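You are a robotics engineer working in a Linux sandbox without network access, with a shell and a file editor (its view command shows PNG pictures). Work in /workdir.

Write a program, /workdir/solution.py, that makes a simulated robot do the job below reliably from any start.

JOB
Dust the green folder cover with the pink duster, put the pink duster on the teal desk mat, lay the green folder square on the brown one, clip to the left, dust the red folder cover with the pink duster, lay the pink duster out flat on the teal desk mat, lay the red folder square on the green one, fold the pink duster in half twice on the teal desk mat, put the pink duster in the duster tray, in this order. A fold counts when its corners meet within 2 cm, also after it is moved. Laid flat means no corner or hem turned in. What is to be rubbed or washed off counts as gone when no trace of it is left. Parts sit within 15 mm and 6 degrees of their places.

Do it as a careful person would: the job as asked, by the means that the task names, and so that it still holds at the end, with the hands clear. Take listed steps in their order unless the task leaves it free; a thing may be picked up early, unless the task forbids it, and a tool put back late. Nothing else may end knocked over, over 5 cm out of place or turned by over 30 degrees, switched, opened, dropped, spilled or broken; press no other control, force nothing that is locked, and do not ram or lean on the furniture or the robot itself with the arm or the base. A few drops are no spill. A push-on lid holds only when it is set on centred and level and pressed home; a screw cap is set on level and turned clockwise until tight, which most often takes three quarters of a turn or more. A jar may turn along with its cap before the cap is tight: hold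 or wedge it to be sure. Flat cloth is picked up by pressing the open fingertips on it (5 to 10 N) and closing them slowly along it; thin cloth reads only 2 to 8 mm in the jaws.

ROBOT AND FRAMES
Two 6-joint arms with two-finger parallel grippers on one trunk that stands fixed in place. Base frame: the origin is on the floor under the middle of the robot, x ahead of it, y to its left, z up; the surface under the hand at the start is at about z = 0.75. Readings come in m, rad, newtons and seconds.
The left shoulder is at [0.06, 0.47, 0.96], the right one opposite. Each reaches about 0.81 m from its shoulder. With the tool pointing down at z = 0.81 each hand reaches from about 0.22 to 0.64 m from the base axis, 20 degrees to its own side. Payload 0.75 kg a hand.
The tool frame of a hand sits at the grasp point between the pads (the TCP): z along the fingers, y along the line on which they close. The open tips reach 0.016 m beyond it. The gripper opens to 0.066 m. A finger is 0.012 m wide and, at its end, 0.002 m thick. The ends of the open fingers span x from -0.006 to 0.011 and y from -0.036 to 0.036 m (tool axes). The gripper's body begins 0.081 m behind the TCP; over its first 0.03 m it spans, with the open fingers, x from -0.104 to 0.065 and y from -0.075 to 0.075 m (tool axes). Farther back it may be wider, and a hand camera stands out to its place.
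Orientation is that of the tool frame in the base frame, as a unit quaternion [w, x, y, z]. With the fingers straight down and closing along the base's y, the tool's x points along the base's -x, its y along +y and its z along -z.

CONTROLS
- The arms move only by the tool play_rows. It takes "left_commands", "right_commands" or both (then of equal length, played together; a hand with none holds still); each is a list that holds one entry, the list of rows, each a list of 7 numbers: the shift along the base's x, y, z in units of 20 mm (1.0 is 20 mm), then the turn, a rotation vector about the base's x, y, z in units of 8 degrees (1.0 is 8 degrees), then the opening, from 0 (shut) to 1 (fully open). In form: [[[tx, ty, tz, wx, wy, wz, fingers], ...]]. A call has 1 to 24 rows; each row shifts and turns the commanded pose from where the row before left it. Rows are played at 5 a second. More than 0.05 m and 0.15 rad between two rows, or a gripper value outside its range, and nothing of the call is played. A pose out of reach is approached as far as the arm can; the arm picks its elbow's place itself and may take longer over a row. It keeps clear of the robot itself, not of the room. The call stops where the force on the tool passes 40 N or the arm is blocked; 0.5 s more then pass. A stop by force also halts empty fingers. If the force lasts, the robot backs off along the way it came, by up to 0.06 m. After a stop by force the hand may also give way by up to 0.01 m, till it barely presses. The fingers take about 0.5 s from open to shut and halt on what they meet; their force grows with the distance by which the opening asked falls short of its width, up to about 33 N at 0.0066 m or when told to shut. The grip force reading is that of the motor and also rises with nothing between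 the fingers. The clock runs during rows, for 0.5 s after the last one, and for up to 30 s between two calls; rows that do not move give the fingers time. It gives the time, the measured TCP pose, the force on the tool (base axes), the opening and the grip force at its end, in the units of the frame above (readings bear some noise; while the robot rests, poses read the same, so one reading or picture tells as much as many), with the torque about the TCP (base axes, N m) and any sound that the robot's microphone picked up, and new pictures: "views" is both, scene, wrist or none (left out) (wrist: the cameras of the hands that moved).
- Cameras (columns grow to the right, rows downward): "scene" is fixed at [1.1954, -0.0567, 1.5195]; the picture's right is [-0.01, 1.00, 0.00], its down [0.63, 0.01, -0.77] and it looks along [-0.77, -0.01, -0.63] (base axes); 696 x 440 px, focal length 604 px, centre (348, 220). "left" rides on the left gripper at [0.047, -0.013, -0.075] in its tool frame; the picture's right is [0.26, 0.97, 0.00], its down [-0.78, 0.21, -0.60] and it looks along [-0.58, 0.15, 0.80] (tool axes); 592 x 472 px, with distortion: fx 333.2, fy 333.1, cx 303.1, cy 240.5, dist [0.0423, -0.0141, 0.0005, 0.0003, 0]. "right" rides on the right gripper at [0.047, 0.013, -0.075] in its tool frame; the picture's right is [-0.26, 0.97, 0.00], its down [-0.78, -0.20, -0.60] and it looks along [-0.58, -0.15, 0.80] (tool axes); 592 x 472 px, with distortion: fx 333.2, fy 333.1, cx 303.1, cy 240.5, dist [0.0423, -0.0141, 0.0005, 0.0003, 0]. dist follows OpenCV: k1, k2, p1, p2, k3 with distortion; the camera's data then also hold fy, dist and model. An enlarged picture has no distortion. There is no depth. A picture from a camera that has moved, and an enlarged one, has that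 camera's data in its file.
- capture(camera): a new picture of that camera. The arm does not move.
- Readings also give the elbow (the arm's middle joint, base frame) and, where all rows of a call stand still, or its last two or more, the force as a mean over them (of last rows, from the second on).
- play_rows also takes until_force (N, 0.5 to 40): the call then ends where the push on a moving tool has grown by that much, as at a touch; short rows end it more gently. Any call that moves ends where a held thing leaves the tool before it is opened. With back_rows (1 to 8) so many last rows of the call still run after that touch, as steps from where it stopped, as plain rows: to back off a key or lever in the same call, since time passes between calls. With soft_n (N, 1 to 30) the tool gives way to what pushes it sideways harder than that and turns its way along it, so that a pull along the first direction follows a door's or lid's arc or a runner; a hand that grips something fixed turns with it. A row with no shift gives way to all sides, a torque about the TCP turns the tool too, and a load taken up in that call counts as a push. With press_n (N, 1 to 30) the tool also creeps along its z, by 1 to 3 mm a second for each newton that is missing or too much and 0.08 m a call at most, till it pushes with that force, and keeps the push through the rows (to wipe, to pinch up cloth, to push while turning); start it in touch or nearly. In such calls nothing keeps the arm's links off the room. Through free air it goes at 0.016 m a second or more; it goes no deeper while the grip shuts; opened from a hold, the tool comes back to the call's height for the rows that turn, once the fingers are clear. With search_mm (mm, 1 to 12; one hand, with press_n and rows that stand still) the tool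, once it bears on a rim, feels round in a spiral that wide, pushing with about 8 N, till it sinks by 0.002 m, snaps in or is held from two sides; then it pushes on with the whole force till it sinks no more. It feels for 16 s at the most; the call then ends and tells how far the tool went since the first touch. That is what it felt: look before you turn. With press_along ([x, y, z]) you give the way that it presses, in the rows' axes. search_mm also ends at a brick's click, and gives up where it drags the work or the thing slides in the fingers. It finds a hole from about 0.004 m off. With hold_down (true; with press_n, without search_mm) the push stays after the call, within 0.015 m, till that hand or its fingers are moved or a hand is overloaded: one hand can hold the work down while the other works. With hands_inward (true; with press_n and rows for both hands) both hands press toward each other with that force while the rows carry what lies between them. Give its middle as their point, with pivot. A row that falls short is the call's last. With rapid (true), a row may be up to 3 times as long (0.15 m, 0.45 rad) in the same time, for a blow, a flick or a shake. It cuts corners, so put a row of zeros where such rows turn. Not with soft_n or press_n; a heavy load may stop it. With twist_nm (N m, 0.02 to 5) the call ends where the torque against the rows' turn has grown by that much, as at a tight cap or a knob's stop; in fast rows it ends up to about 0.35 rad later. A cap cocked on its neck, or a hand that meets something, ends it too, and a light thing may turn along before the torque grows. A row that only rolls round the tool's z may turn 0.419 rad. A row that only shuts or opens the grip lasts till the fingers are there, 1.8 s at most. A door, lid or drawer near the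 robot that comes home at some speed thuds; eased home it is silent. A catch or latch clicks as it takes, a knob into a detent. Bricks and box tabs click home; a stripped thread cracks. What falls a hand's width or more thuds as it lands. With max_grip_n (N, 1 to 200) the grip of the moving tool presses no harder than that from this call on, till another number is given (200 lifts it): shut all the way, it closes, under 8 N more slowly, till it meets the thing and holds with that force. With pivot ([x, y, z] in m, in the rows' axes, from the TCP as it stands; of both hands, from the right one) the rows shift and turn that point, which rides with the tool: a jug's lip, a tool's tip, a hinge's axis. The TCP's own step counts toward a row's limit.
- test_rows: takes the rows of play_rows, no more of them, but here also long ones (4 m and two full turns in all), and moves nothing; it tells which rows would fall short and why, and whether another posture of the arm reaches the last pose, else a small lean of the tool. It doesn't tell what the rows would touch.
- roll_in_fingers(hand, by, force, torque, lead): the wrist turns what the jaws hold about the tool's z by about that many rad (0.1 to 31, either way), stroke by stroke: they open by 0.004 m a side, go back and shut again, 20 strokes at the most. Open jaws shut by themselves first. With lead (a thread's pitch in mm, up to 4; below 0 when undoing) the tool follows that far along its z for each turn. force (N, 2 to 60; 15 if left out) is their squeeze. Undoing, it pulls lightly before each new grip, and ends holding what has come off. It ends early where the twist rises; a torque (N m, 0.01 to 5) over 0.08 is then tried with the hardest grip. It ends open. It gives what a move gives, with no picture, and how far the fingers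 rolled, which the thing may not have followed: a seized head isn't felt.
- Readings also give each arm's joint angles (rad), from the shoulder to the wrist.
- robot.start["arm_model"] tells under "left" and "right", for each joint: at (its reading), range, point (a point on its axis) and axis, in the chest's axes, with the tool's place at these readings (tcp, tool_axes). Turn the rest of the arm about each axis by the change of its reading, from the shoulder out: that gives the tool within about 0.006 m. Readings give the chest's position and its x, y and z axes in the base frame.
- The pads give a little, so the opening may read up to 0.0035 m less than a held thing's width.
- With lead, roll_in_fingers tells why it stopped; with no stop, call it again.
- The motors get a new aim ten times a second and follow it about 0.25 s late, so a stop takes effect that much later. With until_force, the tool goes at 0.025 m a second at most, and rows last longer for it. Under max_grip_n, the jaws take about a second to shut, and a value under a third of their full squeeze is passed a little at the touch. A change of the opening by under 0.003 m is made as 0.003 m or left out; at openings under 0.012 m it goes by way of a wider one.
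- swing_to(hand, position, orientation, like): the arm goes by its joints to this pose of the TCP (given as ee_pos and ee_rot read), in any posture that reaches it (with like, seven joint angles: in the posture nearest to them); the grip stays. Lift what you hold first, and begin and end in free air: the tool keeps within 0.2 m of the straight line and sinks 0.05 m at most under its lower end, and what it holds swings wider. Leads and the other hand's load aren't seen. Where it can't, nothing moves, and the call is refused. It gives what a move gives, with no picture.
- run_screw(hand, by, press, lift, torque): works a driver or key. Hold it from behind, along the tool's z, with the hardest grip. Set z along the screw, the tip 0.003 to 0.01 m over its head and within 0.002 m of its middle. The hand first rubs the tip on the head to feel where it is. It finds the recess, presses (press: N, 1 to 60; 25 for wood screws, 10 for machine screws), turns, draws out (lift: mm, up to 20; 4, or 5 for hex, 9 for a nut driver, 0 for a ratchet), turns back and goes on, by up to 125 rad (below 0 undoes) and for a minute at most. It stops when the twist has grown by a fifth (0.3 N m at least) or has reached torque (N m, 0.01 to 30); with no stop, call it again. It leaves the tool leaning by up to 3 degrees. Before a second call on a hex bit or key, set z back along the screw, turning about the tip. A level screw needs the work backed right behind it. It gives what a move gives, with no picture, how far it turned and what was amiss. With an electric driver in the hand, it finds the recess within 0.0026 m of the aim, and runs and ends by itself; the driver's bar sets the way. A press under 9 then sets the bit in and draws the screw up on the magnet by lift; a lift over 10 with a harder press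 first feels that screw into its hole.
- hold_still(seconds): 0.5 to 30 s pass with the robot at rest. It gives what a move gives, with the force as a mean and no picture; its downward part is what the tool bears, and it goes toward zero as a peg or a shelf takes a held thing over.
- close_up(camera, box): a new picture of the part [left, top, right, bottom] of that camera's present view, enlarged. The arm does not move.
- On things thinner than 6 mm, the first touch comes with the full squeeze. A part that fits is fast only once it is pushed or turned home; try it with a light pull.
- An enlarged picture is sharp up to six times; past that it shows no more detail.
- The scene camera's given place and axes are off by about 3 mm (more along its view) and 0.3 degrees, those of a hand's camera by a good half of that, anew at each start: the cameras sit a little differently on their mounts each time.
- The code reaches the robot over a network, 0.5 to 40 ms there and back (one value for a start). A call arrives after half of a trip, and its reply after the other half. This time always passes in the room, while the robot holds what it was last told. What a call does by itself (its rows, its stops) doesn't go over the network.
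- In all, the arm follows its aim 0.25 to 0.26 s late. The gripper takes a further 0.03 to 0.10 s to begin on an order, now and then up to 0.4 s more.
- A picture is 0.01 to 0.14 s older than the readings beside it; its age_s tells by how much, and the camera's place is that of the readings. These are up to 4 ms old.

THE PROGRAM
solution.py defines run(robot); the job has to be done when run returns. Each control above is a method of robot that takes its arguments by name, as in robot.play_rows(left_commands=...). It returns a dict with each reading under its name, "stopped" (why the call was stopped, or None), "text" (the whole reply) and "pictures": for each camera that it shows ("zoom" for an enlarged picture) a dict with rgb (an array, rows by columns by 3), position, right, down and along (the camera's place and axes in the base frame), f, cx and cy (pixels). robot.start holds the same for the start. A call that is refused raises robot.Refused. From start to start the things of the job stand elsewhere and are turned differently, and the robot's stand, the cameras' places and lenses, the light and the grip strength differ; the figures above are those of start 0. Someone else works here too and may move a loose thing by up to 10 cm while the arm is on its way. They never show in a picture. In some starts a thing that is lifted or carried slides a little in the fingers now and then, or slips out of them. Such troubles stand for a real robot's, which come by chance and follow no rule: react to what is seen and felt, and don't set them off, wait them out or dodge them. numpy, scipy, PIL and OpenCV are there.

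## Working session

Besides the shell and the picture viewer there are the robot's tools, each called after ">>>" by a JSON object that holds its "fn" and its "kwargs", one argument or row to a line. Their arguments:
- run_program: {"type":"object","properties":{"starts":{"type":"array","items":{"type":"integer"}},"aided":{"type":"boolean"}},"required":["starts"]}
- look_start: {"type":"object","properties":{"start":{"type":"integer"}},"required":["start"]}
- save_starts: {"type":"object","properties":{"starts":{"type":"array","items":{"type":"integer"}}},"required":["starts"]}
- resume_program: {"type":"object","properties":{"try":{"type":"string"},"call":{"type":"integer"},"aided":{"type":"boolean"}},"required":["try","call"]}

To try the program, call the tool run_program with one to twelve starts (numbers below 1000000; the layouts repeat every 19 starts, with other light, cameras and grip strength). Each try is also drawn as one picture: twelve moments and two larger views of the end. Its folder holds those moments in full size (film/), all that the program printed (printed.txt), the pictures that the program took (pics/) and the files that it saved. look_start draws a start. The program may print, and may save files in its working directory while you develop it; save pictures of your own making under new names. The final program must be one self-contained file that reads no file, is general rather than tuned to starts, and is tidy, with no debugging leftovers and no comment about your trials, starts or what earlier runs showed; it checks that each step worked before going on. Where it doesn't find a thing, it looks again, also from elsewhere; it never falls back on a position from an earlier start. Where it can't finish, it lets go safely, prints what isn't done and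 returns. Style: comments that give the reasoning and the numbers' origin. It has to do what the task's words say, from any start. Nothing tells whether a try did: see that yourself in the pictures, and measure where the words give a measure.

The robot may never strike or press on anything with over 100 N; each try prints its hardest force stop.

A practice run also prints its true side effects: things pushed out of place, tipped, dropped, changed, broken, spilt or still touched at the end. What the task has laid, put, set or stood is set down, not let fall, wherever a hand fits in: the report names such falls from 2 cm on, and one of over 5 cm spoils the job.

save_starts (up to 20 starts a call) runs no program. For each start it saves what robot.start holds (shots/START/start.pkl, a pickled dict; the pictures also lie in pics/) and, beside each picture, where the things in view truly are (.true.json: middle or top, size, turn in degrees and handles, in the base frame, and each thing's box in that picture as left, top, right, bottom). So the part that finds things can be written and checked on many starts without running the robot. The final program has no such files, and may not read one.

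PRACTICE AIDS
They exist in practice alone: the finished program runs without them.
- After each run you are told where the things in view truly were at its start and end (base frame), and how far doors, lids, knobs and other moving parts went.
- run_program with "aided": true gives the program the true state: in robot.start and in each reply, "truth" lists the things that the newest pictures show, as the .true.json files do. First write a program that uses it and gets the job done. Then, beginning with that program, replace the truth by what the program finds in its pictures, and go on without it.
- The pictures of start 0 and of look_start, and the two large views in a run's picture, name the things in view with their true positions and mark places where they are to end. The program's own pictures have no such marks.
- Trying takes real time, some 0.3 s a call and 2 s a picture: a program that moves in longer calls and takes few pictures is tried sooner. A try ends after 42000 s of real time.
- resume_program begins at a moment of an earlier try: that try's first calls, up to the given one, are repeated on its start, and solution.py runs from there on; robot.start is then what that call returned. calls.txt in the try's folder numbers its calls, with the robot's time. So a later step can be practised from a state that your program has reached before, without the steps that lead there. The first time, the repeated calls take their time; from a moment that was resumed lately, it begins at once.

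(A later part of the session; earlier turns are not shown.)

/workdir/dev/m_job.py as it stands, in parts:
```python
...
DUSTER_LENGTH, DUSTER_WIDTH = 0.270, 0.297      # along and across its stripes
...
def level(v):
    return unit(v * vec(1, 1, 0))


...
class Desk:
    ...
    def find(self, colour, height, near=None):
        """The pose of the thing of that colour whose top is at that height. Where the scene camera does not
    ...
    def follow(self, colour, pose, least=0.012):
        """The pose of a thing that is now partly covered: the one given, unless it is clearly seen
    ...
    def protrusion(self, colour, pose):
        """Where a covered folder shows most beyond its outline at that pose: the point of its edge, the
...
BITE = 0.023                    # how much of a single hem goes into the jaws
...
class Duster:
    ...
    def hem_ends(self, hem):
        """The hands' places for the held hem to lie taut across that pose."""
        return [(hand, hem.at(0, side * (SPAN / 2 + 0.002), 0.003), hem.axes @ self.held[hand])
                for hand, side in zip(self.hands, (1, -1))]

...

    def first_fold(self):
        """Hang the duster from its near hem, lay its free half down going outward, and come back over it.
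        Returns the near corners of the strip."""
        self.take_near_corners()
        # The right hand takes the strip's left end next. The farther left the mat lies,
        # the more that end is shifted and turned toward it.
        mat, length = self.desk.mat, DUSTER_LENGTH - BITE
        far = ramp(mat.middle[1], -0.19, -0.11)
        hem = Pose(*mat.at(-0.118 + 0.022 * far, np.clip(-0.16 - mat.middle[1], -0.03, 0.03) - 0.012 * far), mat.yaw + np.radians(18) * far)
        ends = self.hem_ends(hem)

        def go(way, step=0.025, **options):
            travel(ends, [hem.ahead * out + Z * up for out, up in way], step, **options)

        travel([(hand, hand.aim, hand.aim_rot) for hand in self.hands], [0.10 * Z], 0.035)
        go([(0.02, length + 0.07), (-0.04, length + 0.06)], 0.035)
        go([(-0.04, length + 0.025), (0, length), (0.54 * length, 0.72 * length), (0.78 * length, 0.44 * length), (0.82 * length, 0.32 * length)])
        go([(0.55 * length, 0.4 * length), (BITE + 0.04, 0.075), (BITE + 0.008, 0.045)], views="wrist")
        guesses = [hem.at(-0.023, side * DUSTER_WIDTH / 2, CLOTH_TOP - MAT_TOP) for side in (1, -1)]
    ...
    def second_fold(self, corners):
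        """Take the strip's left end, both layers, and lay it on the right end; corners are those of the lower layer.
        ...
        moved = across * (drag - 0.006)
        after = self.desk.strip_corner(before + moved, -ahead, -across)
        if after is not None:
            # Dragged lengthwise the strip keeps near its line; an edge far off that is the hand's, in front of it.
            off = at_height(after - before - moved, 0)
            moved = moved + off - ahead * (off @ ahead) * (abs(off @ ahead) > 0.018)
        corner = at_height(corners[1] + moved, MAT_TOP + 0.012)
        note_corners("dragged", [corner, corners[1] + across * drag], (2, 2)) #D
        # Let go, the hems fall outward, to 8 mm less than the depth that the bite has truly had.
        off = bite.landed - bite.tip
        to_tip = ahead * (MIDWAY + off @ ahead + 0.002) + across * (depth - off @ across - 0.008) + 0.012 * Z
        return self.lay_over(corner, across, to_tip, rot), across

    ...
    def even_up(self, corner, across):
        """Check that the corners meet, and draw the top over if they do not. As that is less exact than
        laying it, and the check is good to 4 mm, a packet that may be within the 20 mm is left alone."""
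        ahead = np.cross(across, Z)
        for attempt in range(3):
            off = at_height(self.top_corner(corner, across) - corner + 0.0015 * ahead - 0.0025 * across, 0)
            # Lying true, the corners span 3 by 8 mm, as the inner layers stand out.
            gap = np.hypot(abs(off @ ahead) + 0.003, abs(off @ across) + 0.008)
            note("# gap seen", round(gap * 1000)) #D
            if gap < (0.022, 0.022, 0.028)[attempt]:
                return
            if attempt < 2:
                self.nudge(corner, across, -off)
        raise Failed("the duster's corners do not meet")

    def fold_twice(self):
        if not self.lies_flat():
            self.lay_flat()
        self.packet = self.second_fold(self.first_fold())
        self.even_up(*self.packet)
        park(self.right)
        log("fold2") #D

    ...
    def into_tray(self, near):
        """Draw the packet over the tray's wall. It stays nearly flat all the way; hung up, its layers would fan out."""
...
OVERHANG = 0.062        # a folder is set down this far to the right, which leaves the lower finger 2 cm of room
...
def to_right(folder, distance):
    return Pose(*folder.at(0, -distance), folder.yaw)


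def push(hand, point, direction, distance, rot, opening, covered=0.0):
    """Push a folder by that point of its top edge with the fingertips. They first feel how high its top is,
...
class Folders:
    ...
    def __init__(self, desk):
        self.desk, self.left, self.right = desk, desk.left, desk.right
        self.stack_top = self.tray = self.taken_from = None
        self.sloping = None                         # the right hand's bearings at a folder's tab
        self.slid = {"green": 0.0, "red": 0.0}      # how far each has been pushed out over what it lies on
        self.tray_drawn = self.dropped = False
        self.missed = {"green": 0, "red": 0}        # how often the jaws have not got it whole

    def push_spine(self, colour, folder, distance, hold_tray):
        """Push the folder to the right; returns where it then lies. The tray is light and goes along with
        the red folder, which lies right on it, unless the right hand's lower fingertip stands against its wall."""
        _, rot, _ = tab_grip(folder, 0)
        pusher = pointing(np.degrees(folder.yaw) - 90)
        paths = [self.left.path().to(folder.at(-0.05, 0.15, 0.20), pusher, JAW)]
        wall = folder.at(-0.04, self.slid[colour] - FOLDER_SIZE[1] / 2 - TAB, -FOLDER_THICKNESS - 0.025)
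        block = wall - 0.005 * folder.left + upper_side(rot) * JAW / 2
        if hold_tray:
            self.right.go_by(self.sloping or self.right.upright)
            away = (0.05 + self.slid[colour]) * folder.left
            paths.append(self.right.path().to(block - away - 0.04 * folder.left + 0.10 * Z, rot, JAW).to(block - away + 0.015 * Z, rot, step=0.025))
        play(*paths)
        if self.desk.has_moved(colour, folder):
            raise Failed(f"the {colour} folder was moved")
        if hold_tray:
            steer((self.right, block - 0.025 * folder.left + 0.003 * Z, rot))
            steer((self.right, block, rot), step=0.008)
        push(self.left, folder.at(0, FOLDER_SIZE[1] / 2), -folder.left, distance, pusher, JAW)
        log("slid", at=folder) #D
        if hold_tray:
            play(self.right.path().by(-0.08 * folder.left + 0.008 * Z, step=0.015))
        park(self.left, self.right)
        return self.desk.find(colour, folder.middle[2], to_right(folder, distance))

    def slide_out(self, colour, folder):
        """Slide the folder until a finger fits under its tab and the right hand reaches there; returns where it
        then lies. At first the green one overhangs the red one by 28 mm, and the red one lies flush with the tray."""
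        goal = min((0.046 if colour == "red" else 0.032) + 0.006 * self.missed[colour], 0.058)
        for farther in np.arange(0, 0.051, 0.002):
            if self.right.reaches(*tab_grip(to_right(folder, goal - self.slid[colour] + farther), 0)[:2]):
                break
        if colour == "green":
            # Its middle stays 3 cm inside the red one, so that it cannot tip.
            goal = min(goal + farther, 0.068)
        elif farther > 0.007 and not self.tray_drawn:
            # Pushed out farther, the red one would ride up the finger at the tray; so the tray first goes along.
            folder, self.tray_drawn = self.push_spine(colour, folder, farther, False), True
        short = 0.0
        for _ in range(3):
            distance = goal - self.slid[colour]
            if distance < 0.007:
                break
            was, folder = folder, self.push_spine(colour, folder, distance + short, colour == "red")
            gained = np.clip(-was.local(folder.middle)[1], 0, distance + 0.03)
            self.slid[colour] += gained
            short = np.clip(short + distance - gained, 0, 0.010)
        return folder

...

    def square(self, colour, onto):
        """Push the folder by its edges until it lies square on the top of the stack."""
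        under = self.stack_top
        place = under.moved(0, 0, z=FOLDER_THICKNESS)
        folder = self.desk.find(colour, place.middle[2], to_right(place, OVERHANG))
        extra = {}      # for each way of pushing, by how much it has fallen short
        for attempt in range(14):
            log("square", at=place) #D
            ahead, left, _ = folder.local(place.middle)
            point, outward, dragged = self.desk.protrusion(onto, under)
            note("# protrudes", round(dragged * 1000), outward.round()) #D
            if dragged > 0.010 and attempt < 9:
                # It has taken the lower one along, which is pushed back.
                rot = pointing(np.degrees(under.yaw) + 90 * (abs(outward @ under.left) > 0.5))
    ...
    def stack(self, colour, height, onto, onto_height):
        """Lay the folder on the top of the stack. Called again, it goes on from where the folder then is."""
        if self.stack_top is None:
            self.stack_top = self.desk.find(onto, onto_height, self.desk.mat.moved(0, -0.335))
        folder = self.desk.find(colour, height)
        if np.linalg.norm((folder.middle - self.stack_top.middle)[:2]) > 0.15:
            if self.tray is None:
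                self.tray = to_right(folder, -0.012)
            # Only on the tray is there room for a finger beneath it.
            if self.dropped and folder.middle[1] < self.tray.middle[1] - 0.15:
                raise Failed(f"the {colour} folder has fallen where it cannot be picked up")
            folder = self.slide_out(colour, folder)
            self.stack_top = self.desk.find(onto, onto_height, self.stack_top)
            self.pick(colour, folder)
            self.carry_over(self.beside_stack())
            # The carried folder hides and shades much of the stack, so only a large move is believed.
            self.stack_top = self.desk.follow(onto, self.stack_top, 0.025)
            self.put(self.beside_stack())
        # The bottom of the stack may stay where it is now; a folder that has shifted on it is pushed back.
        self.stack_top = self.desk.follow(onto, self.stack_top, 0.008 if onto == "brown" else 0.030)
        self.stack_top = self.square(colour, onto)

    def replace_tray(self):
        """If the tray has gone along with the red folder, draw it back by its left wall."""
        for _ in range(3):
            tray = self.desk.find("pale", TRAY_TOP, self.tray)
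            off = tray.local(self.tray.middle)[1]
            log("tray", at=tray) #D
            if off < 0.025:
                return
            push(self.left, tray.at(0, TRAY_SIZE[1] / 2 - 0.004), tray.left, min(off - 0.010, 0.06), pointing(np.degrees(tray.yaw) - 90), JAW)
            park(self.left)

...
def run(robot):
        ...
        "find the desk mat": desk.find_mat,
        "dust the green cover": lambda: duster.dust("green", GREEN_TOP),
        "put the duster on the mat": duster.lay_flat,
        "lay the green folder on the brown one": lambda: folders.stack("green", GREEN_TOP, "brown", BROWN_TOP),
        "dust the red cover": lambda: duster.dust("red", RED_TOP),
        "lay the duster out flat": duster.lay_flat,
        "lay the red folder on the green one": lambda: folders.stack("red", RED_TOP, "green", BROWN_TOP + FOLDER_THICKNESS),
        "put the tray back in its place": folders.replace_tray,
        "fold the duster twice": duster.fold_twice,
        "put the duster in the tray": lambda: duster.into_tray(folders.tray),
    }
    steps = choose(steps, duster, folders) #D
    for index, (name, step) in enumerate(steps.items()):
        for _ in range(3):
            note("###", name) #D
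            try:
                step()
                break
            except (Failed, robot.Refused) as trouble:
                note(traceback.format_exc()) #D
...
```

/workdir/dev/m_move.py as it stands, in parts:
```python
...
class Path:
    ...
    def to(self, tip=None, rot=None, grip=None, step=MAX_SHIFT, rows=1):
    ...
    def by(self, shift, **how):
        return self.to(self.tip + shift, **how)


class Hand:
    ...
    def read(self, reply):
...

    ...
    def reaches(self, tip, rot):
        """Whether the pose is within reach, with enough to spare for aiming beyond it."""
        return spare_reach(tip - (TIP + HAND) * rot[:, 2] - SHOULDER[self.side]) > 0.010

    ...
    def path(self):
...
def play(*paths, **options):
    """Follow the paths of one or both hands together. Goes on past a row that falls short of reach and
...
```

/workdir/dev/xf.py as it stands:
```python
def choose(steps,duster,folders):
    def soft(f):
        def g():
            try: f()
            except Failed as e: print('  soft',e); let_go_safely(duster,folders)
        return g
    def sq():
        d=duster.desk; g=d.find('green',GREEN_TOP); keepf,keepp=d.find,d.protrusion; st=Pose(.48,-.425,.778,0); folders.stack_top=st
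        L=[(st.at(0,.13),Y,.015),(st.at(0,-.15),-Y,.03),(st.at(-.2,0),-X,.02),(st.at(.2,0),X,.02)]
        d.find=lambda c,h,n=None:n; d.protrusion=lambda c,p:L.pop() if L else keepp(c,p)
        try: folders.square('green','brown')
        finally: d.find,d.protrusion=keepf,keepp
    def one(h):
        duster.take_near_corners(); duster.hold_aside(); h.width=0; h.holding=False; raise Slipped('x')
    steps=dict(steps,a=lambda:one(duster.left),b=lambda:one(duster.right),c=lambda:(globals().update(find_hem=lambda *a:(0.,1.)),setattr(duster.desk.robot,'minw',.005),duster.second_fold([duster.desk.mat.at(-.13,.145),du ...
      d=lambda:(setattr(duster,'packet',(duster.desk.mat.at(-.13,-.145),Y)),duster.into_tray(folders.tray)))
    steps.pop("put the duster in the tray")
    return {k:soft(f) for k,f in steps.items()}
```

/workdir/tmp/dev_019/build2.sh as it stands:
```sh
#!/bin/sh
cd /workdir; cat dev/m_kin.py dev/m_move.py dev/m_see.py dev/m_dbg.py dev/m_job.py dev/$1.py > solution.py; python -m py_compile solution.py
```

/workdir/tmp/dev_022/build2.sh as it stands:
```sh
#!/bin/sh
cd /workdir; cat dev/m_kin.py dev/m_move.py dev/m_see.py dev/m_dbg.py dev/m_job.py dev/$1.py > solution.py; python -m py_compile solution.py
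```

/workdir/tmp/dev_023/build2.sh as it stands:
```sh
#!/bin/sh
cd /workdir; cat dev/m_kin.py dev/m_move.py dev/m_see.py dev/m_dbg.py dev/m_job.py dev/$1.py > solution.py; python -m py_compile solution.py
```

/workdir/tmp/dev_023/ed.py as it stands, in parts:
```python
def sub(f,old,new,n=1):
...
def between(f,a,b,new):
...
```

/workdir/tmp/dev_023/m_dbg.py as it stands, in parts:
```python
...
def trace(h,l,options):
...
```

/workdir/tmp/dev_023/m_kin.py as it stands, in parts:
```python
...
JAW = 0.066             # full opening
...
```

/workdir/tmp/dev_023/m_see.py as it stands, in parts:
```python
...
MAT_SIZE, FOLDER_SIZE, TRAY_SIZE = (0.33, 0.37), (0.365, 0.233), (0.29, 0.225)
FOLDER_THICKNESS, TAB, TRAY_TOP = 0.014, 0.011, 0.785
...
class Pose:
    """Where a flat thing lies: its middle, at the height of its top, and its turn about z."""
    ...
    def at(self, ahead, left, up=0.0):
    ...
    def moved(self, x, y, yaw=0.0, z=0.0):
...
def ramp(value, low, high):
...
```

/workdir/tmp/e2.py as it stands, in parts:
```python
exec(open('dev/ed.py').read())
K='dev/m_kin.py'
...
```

```bash
cd /workdir && cat > tmp/f4.py <<'E'
import re,glob,sys,numpy as np
def arr(s): return np.array([[int(x) for x in r.split()] for r in re.findall(r'\[([-\d ]+)\]',s)],float)
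R=lambda y:np.array([[np.cos(np.radians(y)),np.sin(np.radians(y))],[-np.sin(np.radians(y)),np.cos(np.radians(y))]])
rows=[]
for run in sys.argv[1:]:
  for f in sorted(glob.glob(f'runs/{run}_*/trace.txt')):
    t=open(f).read(); a=re.findall(r'across \[\s*(\S+)\s+(\S+)\s*\] corner \[(.*)\]',t)
    if not a or '## end [[' not in t: continue
    c=np.array(a[-1][:2],float); yaw=np.degrees(np.arctan2(-c[0],c[1]))
    s=t[t.rindex('### put the duster in the tray'):]
    try: st={k:arr(re.findall(r'## %s (\[\[.*\]\])'%k,s)[-1]) for k in('spine','down','lifted','wall','end')}
    except IndexError: continue
    if max(np.linalg.norm((p-q)[:2]) for p in st['spine'] for q in st['spine'])>30: continue
    tip=arr(re.findall(r'pinch:\d+ t=\S+ l (\[.*?\])',s)[-3])[0]; w=float(re.findall(r'pinch:\d+ t=\S+ l .*? w=(\S+)',s)[-1]); ln=re.findall(r'pinch:\d+ t=\S+ l .*? ln=(\d+)',s)[-1]
    rel=lambda o,y:(R(y)@(o[[1,0,3],:2]-o[2,:2]).T).T
    r={k:rel(st[k],y) for k,y in dict(spine=yaw,lifted=yaw,wall=yaw/2,end=0).items()}
    pos=R(yaw)@(tip[:2]-st['spine'][2,:2])
    g=max(np.linalg.norm((p-q)[:2]) for p in st['end'] for q in st['end'])
    print(f[5:8],f[14:18],f'yaw{yaw:3.0f} ln {ln} w{w:5.1f} tip {pos[0]:3.0f} {pos[1]:3.0f} |',*['%4.0f%4.0f%4.0f |'%tuple(v) for v in(r['spine'][:,1],r['lifted'][:,1]-r['spine'][:,1],r['wall'][:,1]-r['spine'][:,1],r['end'][:,1]-r['spine'][:,1])],'x','%3.0f%3.0f%3.0f'%tuple(r['end'][:,0]),f'gap {g:.0f}')
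    rows.append([*r['spine'][:,1],pos[1],w,yaw,*r['end'][:,1]])
r=np.array(rows); print(len(r)); 
for j,n in ((6,'c1'),(7,'c0'),(8,'c3')):
    for cols in ([j-6],[j-6,3],[j-6,4],[j-6,5],[0,1,2]):
        A=np.c_[np.ones(len(r)),r[:,cols]]; k=np.linalg.lstsq(A,r[:,j],rcond=None)[0]; print(n,cols,k.round(2),(A@k-r[:,j]).std().round(1),r[:,j].std().round(1))
E
python tmp/f4.py 022 023 024
```

```text
022 2030 yaw 18 ln 17 w  9.5 tip  53 112 |   -5 -18 -13 |   -3  -4  -8 |   -6  -8 -13 |   -6  -5  -2 | x  -3 -6 -1 gap 24
022 3011 yaw  5 ln 20 w  9.7 tip  65 125 |   -8  -9  -3 |   -2  -2  -4 |   -3  -1  -4 |   -1   1   4 | x   1 -8 -3 gap 11
022 4020 yaw 18 ln 22 w  9.6 tip  74 128 |   -8 -10  -1 |   -5  -5  -7 |   -4  -4  -8 |   -2  -2   1 | x   6 -1  0 gap 12
022 4022 yaw 19 ln 40 w  8.6 tip  69 115 |   -9  -9  -3 |   -4  -4  -6 |   -3   7   3 |   -2   5   5 | x   1 -8 -1 gap 13
022 4023 yaw  2 ln 18 w  9.4 tip  65 123 |   -4 -15  -3 |   -1  -2  -3 |   -2  -4  -6 |    3   3   5 | x  -1  1 -2 gap 14
022 5001 yaw  3 ln 19 w  8.8 tip  64 122 |   -4  -8   2 |   -0  -2  -4 |   -2  -4  -8 |   -1  -1   1 | x   5 -2 -1 gap 12
022 5003 yaw  2 ln 23 w  9.2 tip  63 115 |  -11 -15 -15 |   -1  -1  -6 |   -7  -5 -14 |   -5  -1  -4 | x  -1-11  0 gap 19
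022 5009 yaw 15 ln 19 w  9.0 tip  57 127 |   -6  -6   4 |   -3  -4  -6 |   -4  -5  -9 |   -0  -1   1 | x   2  3  4 gap 12
022 5014 yaw 18 ln 36 w  9.5 tip  69 133 |   -7 -10  -5 |    1  -4  -9 |   -6  -3  -8 |   -4  -3  -5 | x   3 -6 -1 gap 14
022 5015 yaw 19 ln 26 w  9.4 tip  70 114 |   -6  -9  -0 |   -7  -8 -13 |   -4  -6 -11 |    3   1   3 | x   5  1  0 gap 11
022 5017 yaw 19 ln 23 w  8.8 tip  67 122 |   -9 -11  -2 |   -3  -5  -6 |   -1  -2  -4 |   -1  -2   0 | x  -4-21-23 gap 25
022 5018 yaw 18 ln 21 w  8.9 tip  67 121 |   -9  -9   0 |   -0  -0  -4 |   -1  -2 -11 |   -1  -7  -9 | x   3 -9 -7 gap 18
023 6011 yaw 19 ln 20 w  9.2 tip  69 127 |   -9 -11   2 |   -2  -3  -0 |   -4  -3  -2 |    1   2   3 | x  10  2 -1 gap 17
023 6014 yaw  4 ln 45 w 13.3 tip  68 134 |   -7   0   5 |   -2  -5   0 |   -3   1  11 |    6  12  22 | x  -2-10-10 gap 29
023 6016 yaw 14 ln 19 w 10.2 tip  69 128 |  -11   0   2 |    1   0  -3 |    0  -0  -6 |   -1   3  -0 | x   1  0 11 gap 17
024 7012 yaw 19 ln 23 w 11.8 tip  72 135 |   -6  -0   6 |   -8  -8  -9 |   -6  -3  -4 |   -3   5   7 | x   9  2  4 gap 23
024 7013 yaw 18 ln 18 w 10.1 tip  67 127 |   -3   0   9 |   -3  -4  -3 |   -2  -1  -1 |    1   6   6 | x   3  8  7 gap 17
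024 7015 yaw  3 ln 14 w  9.2 tip  62 135 |   -3  -6   9 |   -2  -1  -2 |   -2  -3  -5 |    0  -1  -1 | x   4  7 10 gap 15
024 7018 yaw 18 ln 23 w  9.1 tip  76 126 |  -10 -11  -2 |   -1  -1  -4 |   -2  -4  -6 |   -2  -5  -2 | x   7  4  5 gap 16
024 7019 yaw 19 ln 24 w  8.5 tip  76 126 |   -5  -8   5 |   -5  -6  -9 |   -5  -5  -9 |    2  -0   1 | x   3  1  1 gap 14
024 7021 yaw  4 ln 22 w  9.1 tip  54 137 |   -6  -5  -0 |   -6  -7  -8 |   -5  -5  -7 |   -4  -2   0 | x   3  0  4 gap 10
024 7022 yaw 19 ln 17 w 11.4 tip  63 127 |   -5  -4   7 |   -6  -7  -9 |   -3  -3  -5 |    3   4   6 | x   4  2  3 gap 15
024 7023 yaw 16 ln 20 w 13.6 tip  74 134 |   -3  -1   6 |   -1  -1  -2 |   -1  -1  -1 |    1   3   7 | x   2  3  6 gap 16
024 7024 yaw 20 ln 32 w  8.8 tip  69 134 |   -7  -5   5 |   -3  -3  -3 |   -3  -3  -3 |    0  -0   1 | x   3  1  3 gap 13
024 7025 yaw  1 ln 16 w  8.7 tip  65 119 |   -6 -11  -3 |   -2  -2  -7 |   -3  -5 -10 |   -2  -6  -5 | x  -1 -1  4 gap 17
024 7028 yaw 16 ln 21 w  8.8 tip  79 125 |  -10 -11  -5 |   -1  -1   0 |   -0  -1  -3 |    2   0   3 | x   2  6 14 gap 14
024 7029 yaw 19 ln 26 w  9.1 tip  61 125 |  -11 -14  -3 |   -4  -2  -7 |   -2  -2  -4 |    2   2   5 | x   4  4  2 gap 14
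27
c1 [0] [1.28 1.24] 2.6 4.0
c1 [0, 3] [-7.04  1.2   0.06] 2.6 4.0
c1 [0, 4] [-6.02  1.14  0.68] 2.5 4.0
c1 [0, 5] [0.93 1.26 0.04] 2.6 4.0
c1 [0, 1, 2] [-3.28  0.84 -0.22  0.45] 2.1 4.0
c0 [1] [3.93 1.44] 3.4 7.9
c0 [1, 3] [13.05  1.5  -0.07] 3.3 7.9
c0 [1, 4] [-12.     1.2    1.45] 3.0 7.9
c0 [1, 5] [ 4.08  1.44 -0.01] 3.4 7.9
c0 [0, 1, 2] [ 3.12 -0.11  1.43  0.02] 3.4 7.9
c3 [2] [1.85 1.38] 5.1 9.5
c3 [2, 3] [-5.88  1.34  0.06] 5.1 9.5
c3 [2, 4] [-23.64   1.15   2.64] 4.0 9.5
c3 [2, 5] [ 3.03  1.4  -0.09] 5.1 9.5
c3 [0, 1, 2] [5.81 0.04 0.45 1.06] 4.9 9.5
```

```bash
cd /workdir && cat tmp/f2.py; python tmp/f2.py 024 down,lifted,placed | cut -c1-200; grep -h "^# seen" runs/024_*/trace.txt | cut -c1-20 | tr '\n' ' '
```

```text
import re,glob,sys,numpy as np
def arr(s): return np.array([[int(x) for x in r.split()] for r in re.findall(r'\[([-\d ]+)\]',s)],float)
for f in sorted(glob.glob(f'runs/{sys.argv[1]}_*/trace.txt')):
    t=open(f).read(); a=re.findall(r'across \[\s*(\S+)\s+(\S+)\s*\] corner \[(.*)\]',t)
    if not a: continue
    c=np.array(a[0][:2],float); R=np.array([[c[1],-c[0],0],[*c,0],[0,0,1]]); bias=arr(re.search(r'# bias (.*)',t)[1])[0]
    s=t[t.rindex('## fold1'):]; out=[]; cal=[]
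    for l in s.split('\n'):
        m=re.match(r'\w+:\d+ t=\S+ r (\[.*?\]) e=(\[.*?\]) ln=(\d+) F=(\[.*?\]) w=(\S+)',l)
        if m: tip=arr(m[1])[0]-bias; ln=m[3]; w=m[5]
        if l.startswith('# cal'): cal.append(l[12:].replace(' ',',').replace(',,',',').replace('[,','['))
        m=re.match(r'## (down|shut|lifted|over2|placed|inspect) (\[\[.*\]\])',l)
        if m:
            o=arr(m[2]); r=lambda d:'%4d%4d%4d'%tuple(np.round(R@d))
            if m[1]=='inspect': out.append(f"rel   c0{r(o[0]-ptip)} c3{r(o[3]-ptip)} c2{r(o[2]-ptip)}"); break
            ptip=tip
            if m[1] in sys.argv[2]: out.append(f"{m[1]:5.5} c0{r(o[0]-tip)} c3{r(o[3]-tip)} z{tip[2]:.0f}"+(f" ln{ln} w{w}" if m[1]=='lifted' else ''))
    print(f[14:18],' | '.join(out)); 
    if len(sys.argv)>3: print('      ',*cal[:3])
7012 down  c0 -68  -6   2 c3 -65  12  -4 z763 | lifte c0 -59  16  11 c3 -48  29  10 z775 ln22 w6.1 | place c0 -75 -14   5 c3 -68  -5  16 z779 | rel   c0 -77 -18  -8 c3 -74 -11   0 c2 -72 -17 -19
7013 down  c0 -66   1  -1 c3 -64  15  -8 z766 | lifte c0 -57  25  -4 c3 -48  36  -9 z785 ln21 w4.3 | place c0 -66 -16  -3 c3 -48   2  22 z781 | rel   c0 -68 -18 -11 c3 -69  -9  -4 c2 -74 -18 -23
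7015 down  c0 -65  -2  -1 c3 -63  14  -8 z767 | lifte c0 -54  23   6 c3 -47  34   6 z784 ln17 w4.6 | place c0 -62 -23   3 c3 -59  -9   3 z778 | rel   c0 -64 -26  -6 c3 -66 -11   1 c2 -67 -20 -18
7018 down  c0 -67  -5  -3 c3 -64  12  -8 z768 | lifte c0 -62  16   7 c3 -54  24   8 z783 ln22 w4.2 | place c0 -68 -18   5 c3 -61 -10   6 z780 | rel   c0 -71 -22 -10 c3 -66 -13  -2 c2 -69 -11 -22
7019 down  c0 -68   3  -2 c3 -63  15 -10 z768 | lifte c0 -58  26  -5 c3 -45  35 -14 z787 ln23 w4.1 | place c0 -65 -20   6 c3 -61 -11   6 z779 | rel   c0 -68 -25 -10 c3 -63 -12  -1 c2 -66 -17 -22
7021 down  c0 -70  -3   1 c3 -68  12  -5 z766 | lifte c0 -60  26   4 c3 -49  36   5 z789 ln17 w4.1 | place c0 -68 -15  12 c3 -61 -11  15 z778 | rel   c0 -72 -21  -8 c3 -67 -16   0 c2 -68 -16 -21
7022 down  c0 -56  19  -1 c3 -54  33  -7 z768 | lifte c0 -49  46  -4 c3 -37  54  -7 z788 ln18 w4.2 | place c0 -58   1   5 c3 -49  14  15 z780 | rel   c0 -62  -2 -10 c3 -56  10  -2 c2 -63   3 -23
7023 down  c0 -74  -1   2 c3 -64  16  -6 z764 | lifte c0 -68  14  10 c3 -46  33  -6 z780 ln22 w6.2 | place c0 -66 -23   1 c3 -55 -15   5 z779 | rel   c0 -67 -24  -8 c3 -59 -17   0 c2 -67 -23 -22
7024 down  c0 -72   3  -1 c3 -65  13  -7 z768 | lifte c0 -62  18  12 c3 -54  25   4 z785 ln27 w4.0 | place c0 -69 -21   9 c3 -64 -13  10 z778 | rel   c0 -72 -25  -9 c3 -67 -15   0 c2 -68 -20 -21
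7025 down  c0 -70   8   2 c3 -65  18  -6 z763 | lifte c0 -58  27 -20 c3 -34  38  -9 z786 ln18 w6.1 | place c0 -65 -33   2 c3 -38  11  34 z779 | rel   c0 -68 -36 -12 c3 -64 -28  -2 c2 -62 -25 -22
7028 down  c0 -68   3  -2 c3 -63  15 -10 z768 | lifte c0 -55  22   9 c3 -45  30   6 z782 ln24 w4.0 | place c0 -65 -17   2 c3 -56 -12   8 z777 | rel   c0 -66 -19  -8 c3 -60 -13   1 c2 -72  -8 -20
7029 down  c0 -71   2   4 c3 -65  14  -4 z763 | lifte c0 -67  13   7 c3 -58  22  10 z781 ln23 w4.6 | place c0 -69 -22   6 c3 -62 -12   5 z779 | rel   c0 -71 -32 -11 c3 -66 -21  -1 c2 -67 -18 -22
# seen [-8 11] acros # seen [3 8] across  # seen [2 0] across  # seen [-1 1] across # seen [-2 1] across # seen [-5 2] across # seen [-2 4] across # seen [1 4] across  # seen [-7 -2] acros # seen [2 -7] across # seen [0 5] across  # seen [-5 -3] acros 
```

```bash
cd /workdir && grep -l nudg runs/0{19,22,23}_*/trace.txt; python dev/foldsum.py 019 fold2,nudged,nudging,released,inspect '# nudge' | head -60; grep -n -A16 "def nudge" tmp/dev_022/m_job.py | head -40
```

```text
runs/019_start4011/trace.txt
runs/019_start4012/trace.txt
runs/019_start4015/trace.txt
runs/019_start4016/trace.txt
runs/019_start4017/trace.txt
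runs/019_start4019/trace.txt
runs/019_start4022/trace.txt
runs/019_start4026/trace.txt
runs/019_start4027/trace.txt
4009 0 (0.07 0.03 0.01) yaw 18
  inspect  c1  -1  -6 c0  -3 -12 c3  -7  -2 gap 12 z 6 12 18  c2  -2   5
  fold2    c1  -1  -6 c0  -3 -12 c3  -7  -2 gap 12 z 6 12 18  c2  -2   5
4011 2 (0.09 0.03 0.014) yaw 17
  inspect  c1   2  -8 c0   7 -16 c3  14  -8 gap 17 z 4 9 22  c2  -6  13
     # nudge [-17 9]
  nudging  c1  -4  -4 c0  -4 -12 c3   4  -5 gap 13 z 5 11 21  c2  -6  13
  inspect  c1 -11  -1 c0 -14  -8 c3 -12   2 gap 16 z 4 9 20  c2  -9  15
     # nudge [9 -1]
  nudging  c1  -9  -2 c0 -11  -9 c3  -8  -1 gap 14 z 5 10 21  c2  -8  15
  inspect  c1  -9  -2 c0 -12  -9 c3 -10   0 gap 15 z 5 10 21  c2  -8  15
  fold2    c1  -9  -2 c0 -12  -9 c3 -10   0 gap 15 z 5 10 21  c2  -8  15
4012 3 (0.07 0.03 0.01) yaw 11
  inspect  c1  -3  -6 c0  -3 -20 c3   1 -11 gap 20 z 5 8 19  c2   4   4
     # nudge [-4 12]
  nudging  c1  -3  -5 c0  -3 -18 c3   3  -7 gap 18 z 5 11 18  c2   4   4
  inspect  c1  -3  -5 c0  -8 -16 c3  -5  -4 gap 18 z 5 9 18  c2   4   4
     # nudge [2 5]
  nudging  c1  -3  -5 c0  -7 -16 c3  -3  -5 gap 17 z 6 11 19  c2   4   5
  inspect  c1  -3  -5 c0  -9 -16 c3  -8  -4 gap 19 z 5 9 18  c2   4   5
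  fold2    c1  -3  -5 c0  -9 -16 c3  -8  -4 gap 19 z 5 9 18  c2   4   5
4015 6 (0.07 0.03 0.01) yaw 1
  inspect  c1   0  -6 c0   2 -18 c3   6 -11 gap 18 z 5 10 22  c2  -2  10
     # nudge [-9 12]
  nudging  c1  -2  -4 c0   0 -14 c3   5  -7 gap 14 z 5 12 21  c2  -2  10
  inspect  c1  -2  -4 c0  -3 -14 c3   0  -7 gap 14 z 5 10 20  c2  -2  10
     # nudge [-3 8]
  nudging  c1  -2  -4 c0  -3 -14 c3   1  -7 gap 14 z 5 11 19  c2  -2  10
  inspect  c1  -3  -5 c0  -8 -13 c3  -6  -5 gap 15 z 5 10 20  c2  -2  11
  fold2    c1  -3  -5 c0  -8 -13 c3  -6  -5 gap 15 z 5 10 20  c2  -2  11
4016 7 (0.09 0.03 0.014) yaw 18
  inspect  c1  -4  -7 c0 -13 -17 c3  -5 -12 gap 21 z 4 7 17  c2   1  11
     # nudge [2 13]
  nudging  c1  -2  -7 c0 -14 -17 c3 -10 -10 gap 22 z 5 7 16  c2   1  11
  inspect  c1  -2  -8 c0 -20 -14 c3 -19  -9 gap 25 z 5 2 12  c2   1  11
     # nudge [16 10]
  nudging  c1   1  -7 c0 -16 -15 c3  -7 -10 gap 22 z 5 5 17  c2   8  13
  inspect  c1   1  -7 c0 -19 -15 c3 -13 -11 gap 24 z 5 1 14  c2   7  12
  fold2    c1   1  -7 c0 -19 -15 c3 -13 -11 gap 24 z 5 1 14  c2   7  12
4017 8 (0.07 0.03 0.01) yaw 19
  inspect  c1   2  -6 c0   4 -15 c3   5  -4 gap 16 z 5 12 20  c2  -2   8
     # nudge [-8 5]
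  nudging  c1   1  -7 c0   2 -14 c3   4  -3 gap 14 z 6 13 19  c2  -2   8
  inspect  c1   0  -6 c0  -8 -13 c3 -13   3 gap 17 z 5 11 16  c2  -2   8
     # nudge [10 -2]
  nudging  c1   3  -7 c0   0 -15 c3  -3  -1 gap 15 z 4 12 19  c2  -1   8
  inspect  c1   3  -6 c0  -3 -14 c3  -7  -1 gap 14 z 4 11 17  c2  -2   7
  fold2    c1   3  -6 c0  -3 -14 c3  -7  -1 gap 14 z 4 11 17  c2  -2   7
4019 10 (0.09 0.03 0.014) yaw 3
  inspect  c1   0 -12 c0  -9 -21 c3  -4 -23 gap 23 z 1 10 18  c2   1  14
     # nudge [1 24]
  nudging  c1   3 -10 c0  -6 -14 c3   6 -13 gap 15 z 2 10 20  c2   2  15
  inspect  c1   4 -11 c0  -8 -13 c3   1 -12 gap 15 z 2 9 19  c2   1  15
     # nudge [-4 13]
  nudging  c1   4 -10 c0  -7 -12 c3   3 -11 gap 13 z 2 8 17  c2   1  15
  inspect  c1   3 -10 c0 -11  -8 c3  -6  -9 gap 15 z 2 7 17  c2   1  15
  fold2    c1   3 -10 c0 -11  -8 c3  -6  -9 gap 15 z 2 7 17  c2   1  15
4020 11 (0.09 0.03 0.014) yaw 0
     <run_path>.Blocked: stopped in row 3 (left h
     <run_path>.Blocked: stopped in row 3 (left h
603:    def nudge(self, corner, across, shift):
604-        """Draw the packet's top along by that much, with both open fingertips resting on it."""
605-        hand, ahead = self.right, np.cross(across, Z)
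606-        rot = pointing(azimuth(ahead) + 90)
607-        start = at_height(corner + ahead * NUDGE[0] + across * NUDGE[1] - shift / 2, MAT_TOP + 0.024)
608-        play(hand.path().to(start + 0.05 * Z, rot, JAW, step=0.035))
609-        steer((hand, start + 0.012 * Z, rot))
610-        steer((hand, start - NUDGE[2] * Z, rot), step=0.008)
611-        end = hand.tip + shift
612-        for _ in range(2):
613-            steer((hand, at_height(end, hand.tip[2]), rot), step=0.004)
614-        log("nudging", [Goal(hand, end)]) #D
615-        play(hand.path().to(hand.tip + 0.03 * Z, step=0.01).by(0.05 * Z))
616-
617-    def even_up(self, corner, across):
618-        self.look_at_packet(corner, across)
619-
```

```bash
cd /workdir && mkdir -p tmp/dev_024 && cp dev/*.py tmp/dev_024/ && python - <<'E'
exec(open('dev/ed.py').read())
sub(J,"""        # Let go, the hems fall outward, to 8 mm less than the depth that the bite has truly had.""","""        # Let go, the hems fall outward, to 10 mm less than the depth that the bite has truly had.""")
sub(J,"across * (depth - off @ across - 0.008)","across * (depth - off @ across - 0.010)")
sub(J,"- corner + 0.0015 * ahead - 0.0025 * across, 0)","- corner + 0.0015 * ahead, 0)")
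sub(J,"""        play(hand.path().to(hand.tip + 0.03 * Z, step=0.01).by(0.05 * Z))
""","""        # Rising, the hand lags toward the robot and would take the top along.
        play(hand.path().by(0.04 * Z + 0.008 * ahead, step=0.01).by(0.05 * Z))
""")
sub(J,"def first_fold(self):","def first_fold(self, stack):")
between(J,"        # The right hand takes the strip's left end next.","        ends = self.hem_ends(hem)\n",
"""        # The right hand takes the strip's left end next. The farther left the mat lies, the more that end
        # is shifted and turned toward it, as long as the right hand keeps 3 cm clear of the stack of folders.
        mat, length = self.desk.mat, DUSTER_LENGTH - BITE
        far = ramp(mat.middle[1], -0.19, -0.11)
        left = max(np.clip(-0.16 - mat.middle[1], -0.03, 0.03) - 0.012 * far, min(stack.middle[1] + 0.298 - mat.middle[1], 0.03))
        hem = Pose(*mat.at(-0.118 + 0.022 * far, left), mat.yaw + np.radians(18) * far)
""")
sub(J,"def fold_twice(self):","def fold_twice(self, stack):")
sub(J,"self.second_fold(self.first_fold())","self.second_fold(self.first_fold(stack))")
sub(J,'"fold the duster twice": duster.fold_twice,','"fold the duster twice": lambda: duster.fold_twice(folders.stack_top),')
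sub(J,"""        push(self.left, folder.at(0, FOLDER_SIZE[1] / 2), -folder.left, distance, pusher, JAW)
""","""        # A push slanted toward the robot, through the folder's middle, keeps it from drifting out of reach.
        spine = folder.at(0.014, FOLDER_SIZE[1] / 2)
        push(self.left, spine, level(folder.middle - spine), distance, pusher, JAW)
""")
sub(M,"SHOULDER[self.side]) > 0.010","SHOULDER[self.side]) > 0.013")
sub(J,"np.arange(0, 0.051, 0.002)","np.arange(0, 0.055, 0.002)")
sub(J,"self.stack_top = self.tray = self.taken_from = None","self.stack_top = self.beneath = self.tray = self.taken_from = None")
sub(J,"""        self.stack_top = self.desk.follow(onto, self.stack_top, 0.008 if onto == "brown" else 0.030)
        self.stack_top = self.square(colour, onto)
""","""        self.beneath = self.desk.follow(onto, self.stack_top, 0.008 if onto == "brown" else 0.030)
        self.stack_top = self.square(colour, onto, to_right(self.beneath, OVERHANG))

    def keep_square(self, colour, onto):
        \"\"\"Square the top of the stack again if it has been knocked since it was laid.\"\"\"
        was = self.stack_top
        now = self.desk.find(colour, was.middle[2], was)
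        if np.linalg.norm(now.middle - was.middle) > 0.008 or abs(now.yaw - was.yaw) > np.radians(3):
            self.stack_top = self.square(colour, onto, now)
""")
between(J,"    def square(self, colour, onto):","        extra = {} ",
'''    def square(self, colour, onto, near):
        """Push the folder by its edges until it lies square on the one beneath; returns its pose."""
        under = self.beneath
        place = under.moved(0, 0, z=FOLDER_THICKNESS)
        folder = self.desk.find(colour, place.middle[2], near)
''')
sub(J,"""        "put the duster in the tray": lambda: duster.into_tray(folders.tray),
""","""        "put the duster in the tray": lambda: duster.into_tray(folders.tray),
        "leave the stack square": lambda: folders.keep_square("red", "green"),
""")
E
cat dev/ed.py; grep -n -B2 -A8 "def first_fold" dev/m_job.py; grep -n -A8 "def square" dev/m_job.py; grep -n -A14 "def from_scene" dev/m_job.py
```

```text
def sub(f,old,new,n=1):
    s=open(f).read(); assert s.count(old)==n,(f,old[:60],s.count(old)); open(f,'w').write(s.replace(old,new))
def between(f,a,b,new):
    s=open(f).read(); i=s.index(a); j=s.index(b,i) if b else len(s); open(f,'w').write(s[:i]+new+s[j:])
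M,J,S,D='dev/m_move.py','dev/m_job.py','dev/m_see.py','dev/m_dbg.py'
481-    # -- folding
482-
483:    def first_fold(self, stack):
484-        """Hang the duster from its near hem, lay its free half down going outward, and come back over it.
485-        Returns the near corners of the strip."""
486-        self.take_near_corners()
487-        # The right hand takes the strip's left end next. The farther left the mat lies, the more that end
488-        # is shifted and turned toward it, as long as the right hand keeps 3 cm clear of the stack of folders.
489-        mat, length = self.desk.mat, DUSTER_LENGTH - BITE
490-        far = ramp(mat.middle[1], -0.19, -0.11)
491-        left = max(np.clip(-0.16 - mat.middle[1], -0.03, 0.03) - 0.012 * far, min(stack.middle[1] + 0.298 - mat.middle[1], 0.03))
920:    def square(self, colour, onto, near):
921-        """Push the folder by its edges until it lies square on the one beneath; returns its pose."""
922-        under = self.beneath
923-        place = under.moved(0, 0, z=FOLDER_THICKNESS)
924-        folder = self.desk.find(colour, place.middle[2], near)
925-        extra = {}      # for each way of pushing, by how much it has fallen short
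926-        for attempt in range(14):
927-            log("square", at=place) #D
928-            ahead, left, _ = folder.local(place.middle)
67:    def from_scene(self, colour, height, near):
68-        pose, share = (near, 0.0) if near is None else locate(self.look_at(near), colour, height, near)
69-        if share < 0.75:
70-            found, _ = locate(self.look(), colour, height)
71-            pose, share = max(locate(self.look_at(found), colour, height, found), (pose, share), key=lambda entry: entry[1])
72-        return pose, share
73-
74-    def from_hand(self, colour, height, near):
75-        """From this far behind and above, a folder lies clear of the fingers in the hand's picture. The hand's
76-        turn is some degrees off there, which the mat's outline in the same picture puts right."""
77-        hand, side = (self.left, 1) if near.middle[1] > 0.05 else (self.right, -1)
78-        play(hand.path().to(vec(max(near.middle[0] - 0.22, 0.16), near.middle[1] - side * 0.09, 1.13), pointing(0, 5), JAW), views="wrist")
79-        view, tcp = hand.view(), hand.tcp
80-        park(hand)
81-        if self.mat and colour != "teal":
```

```bash
cd /workdir && python - <<'E'
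exec(open('dev/ed.py').read())
between(J,"    def keep_square(self, colour, onto):","    def replace_tray(self):",
'''    def keep_square(self):
        """Square the stack again if its top has been knocked askew since it was laid."""
        was = self.stack_top
        now = self.desk.find("red", was.middle[2], was)
        if np.linalg.norm(now.middle - was.middle) < 0.008 and abs(now.yaw - was.yaw) < np.radians(3):
            return
        # If the stack has moved as a whole, nothing shows under its top, and it is left alone.
        for depth, colour in enumerate(("green", "brown"), 1):
            if self.desk.protrusion(colour, now.moved(0, 0, z=-depth * FOLDER_THICKNESS))[2] > 0.010:
                self.stack_top = self.square("red", "green", now)
                return

''')
sub(J,'lambda: folders.keep_square("red", "green"),','folders.keep_square,')
sub('dev/xf.py','folders.stack_top=st','folders.stack_top=folders.beneath=st')
sub('dev/xf.py',"folders.square('green','brown')","folders.square('green','brown',st.moved(0,0,z=.014))")
sub('dev/xf.py','''steps.pop("put the duster in the tray")''','''steps.pop("put the duster in the tray"); steps['k']=steps.pop("leave the stack square")''')
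E
sh dev/build2.sh xf && time python dev/fake.py 11 2>&1 | tail -30; python -c "
for s in (7011,7014,7016,7017,7020,7026,7027,7031,7040,7041,7043,7048): print(s,s%19,end='; ')"
```

```text
  soft dust is left on the green cover
  soft the duster does not lie flat
  soft the green folder is not on the stack
  soft the red folder was not found
  soft the duster does not lie flat
  soft the red folder was not found
  soft the duster does not lie flat
  soft x
  soft x
  soft the red folder was not found
Done.
11 t 1944
    ('l', 'into_tray', '[]') ([0.44, -0.17, 0.85], [-1.0, 1.1, 0.9, -0.1, 0.2, -1.0])
    ('l', 'into_tray', '[1]') ([0.45, -0.2, 0.84], [-1.0, 1.2, 0.7, -1.8, 0.0, 0.7])
7011 0; 7014 3; 7016 5; 7017 6; 7020 9; 7026 15; 7027 16; 7031 1; 7040 10; 7041 11; 7043 13; 7048 18; 
real	0m33.480s
user	0m32.166s
sys	0m0.964s
```

```bash
cd /workdir && cat dev/x4.py; sh dev/build2.sh x4
```

```text
(no output)
```

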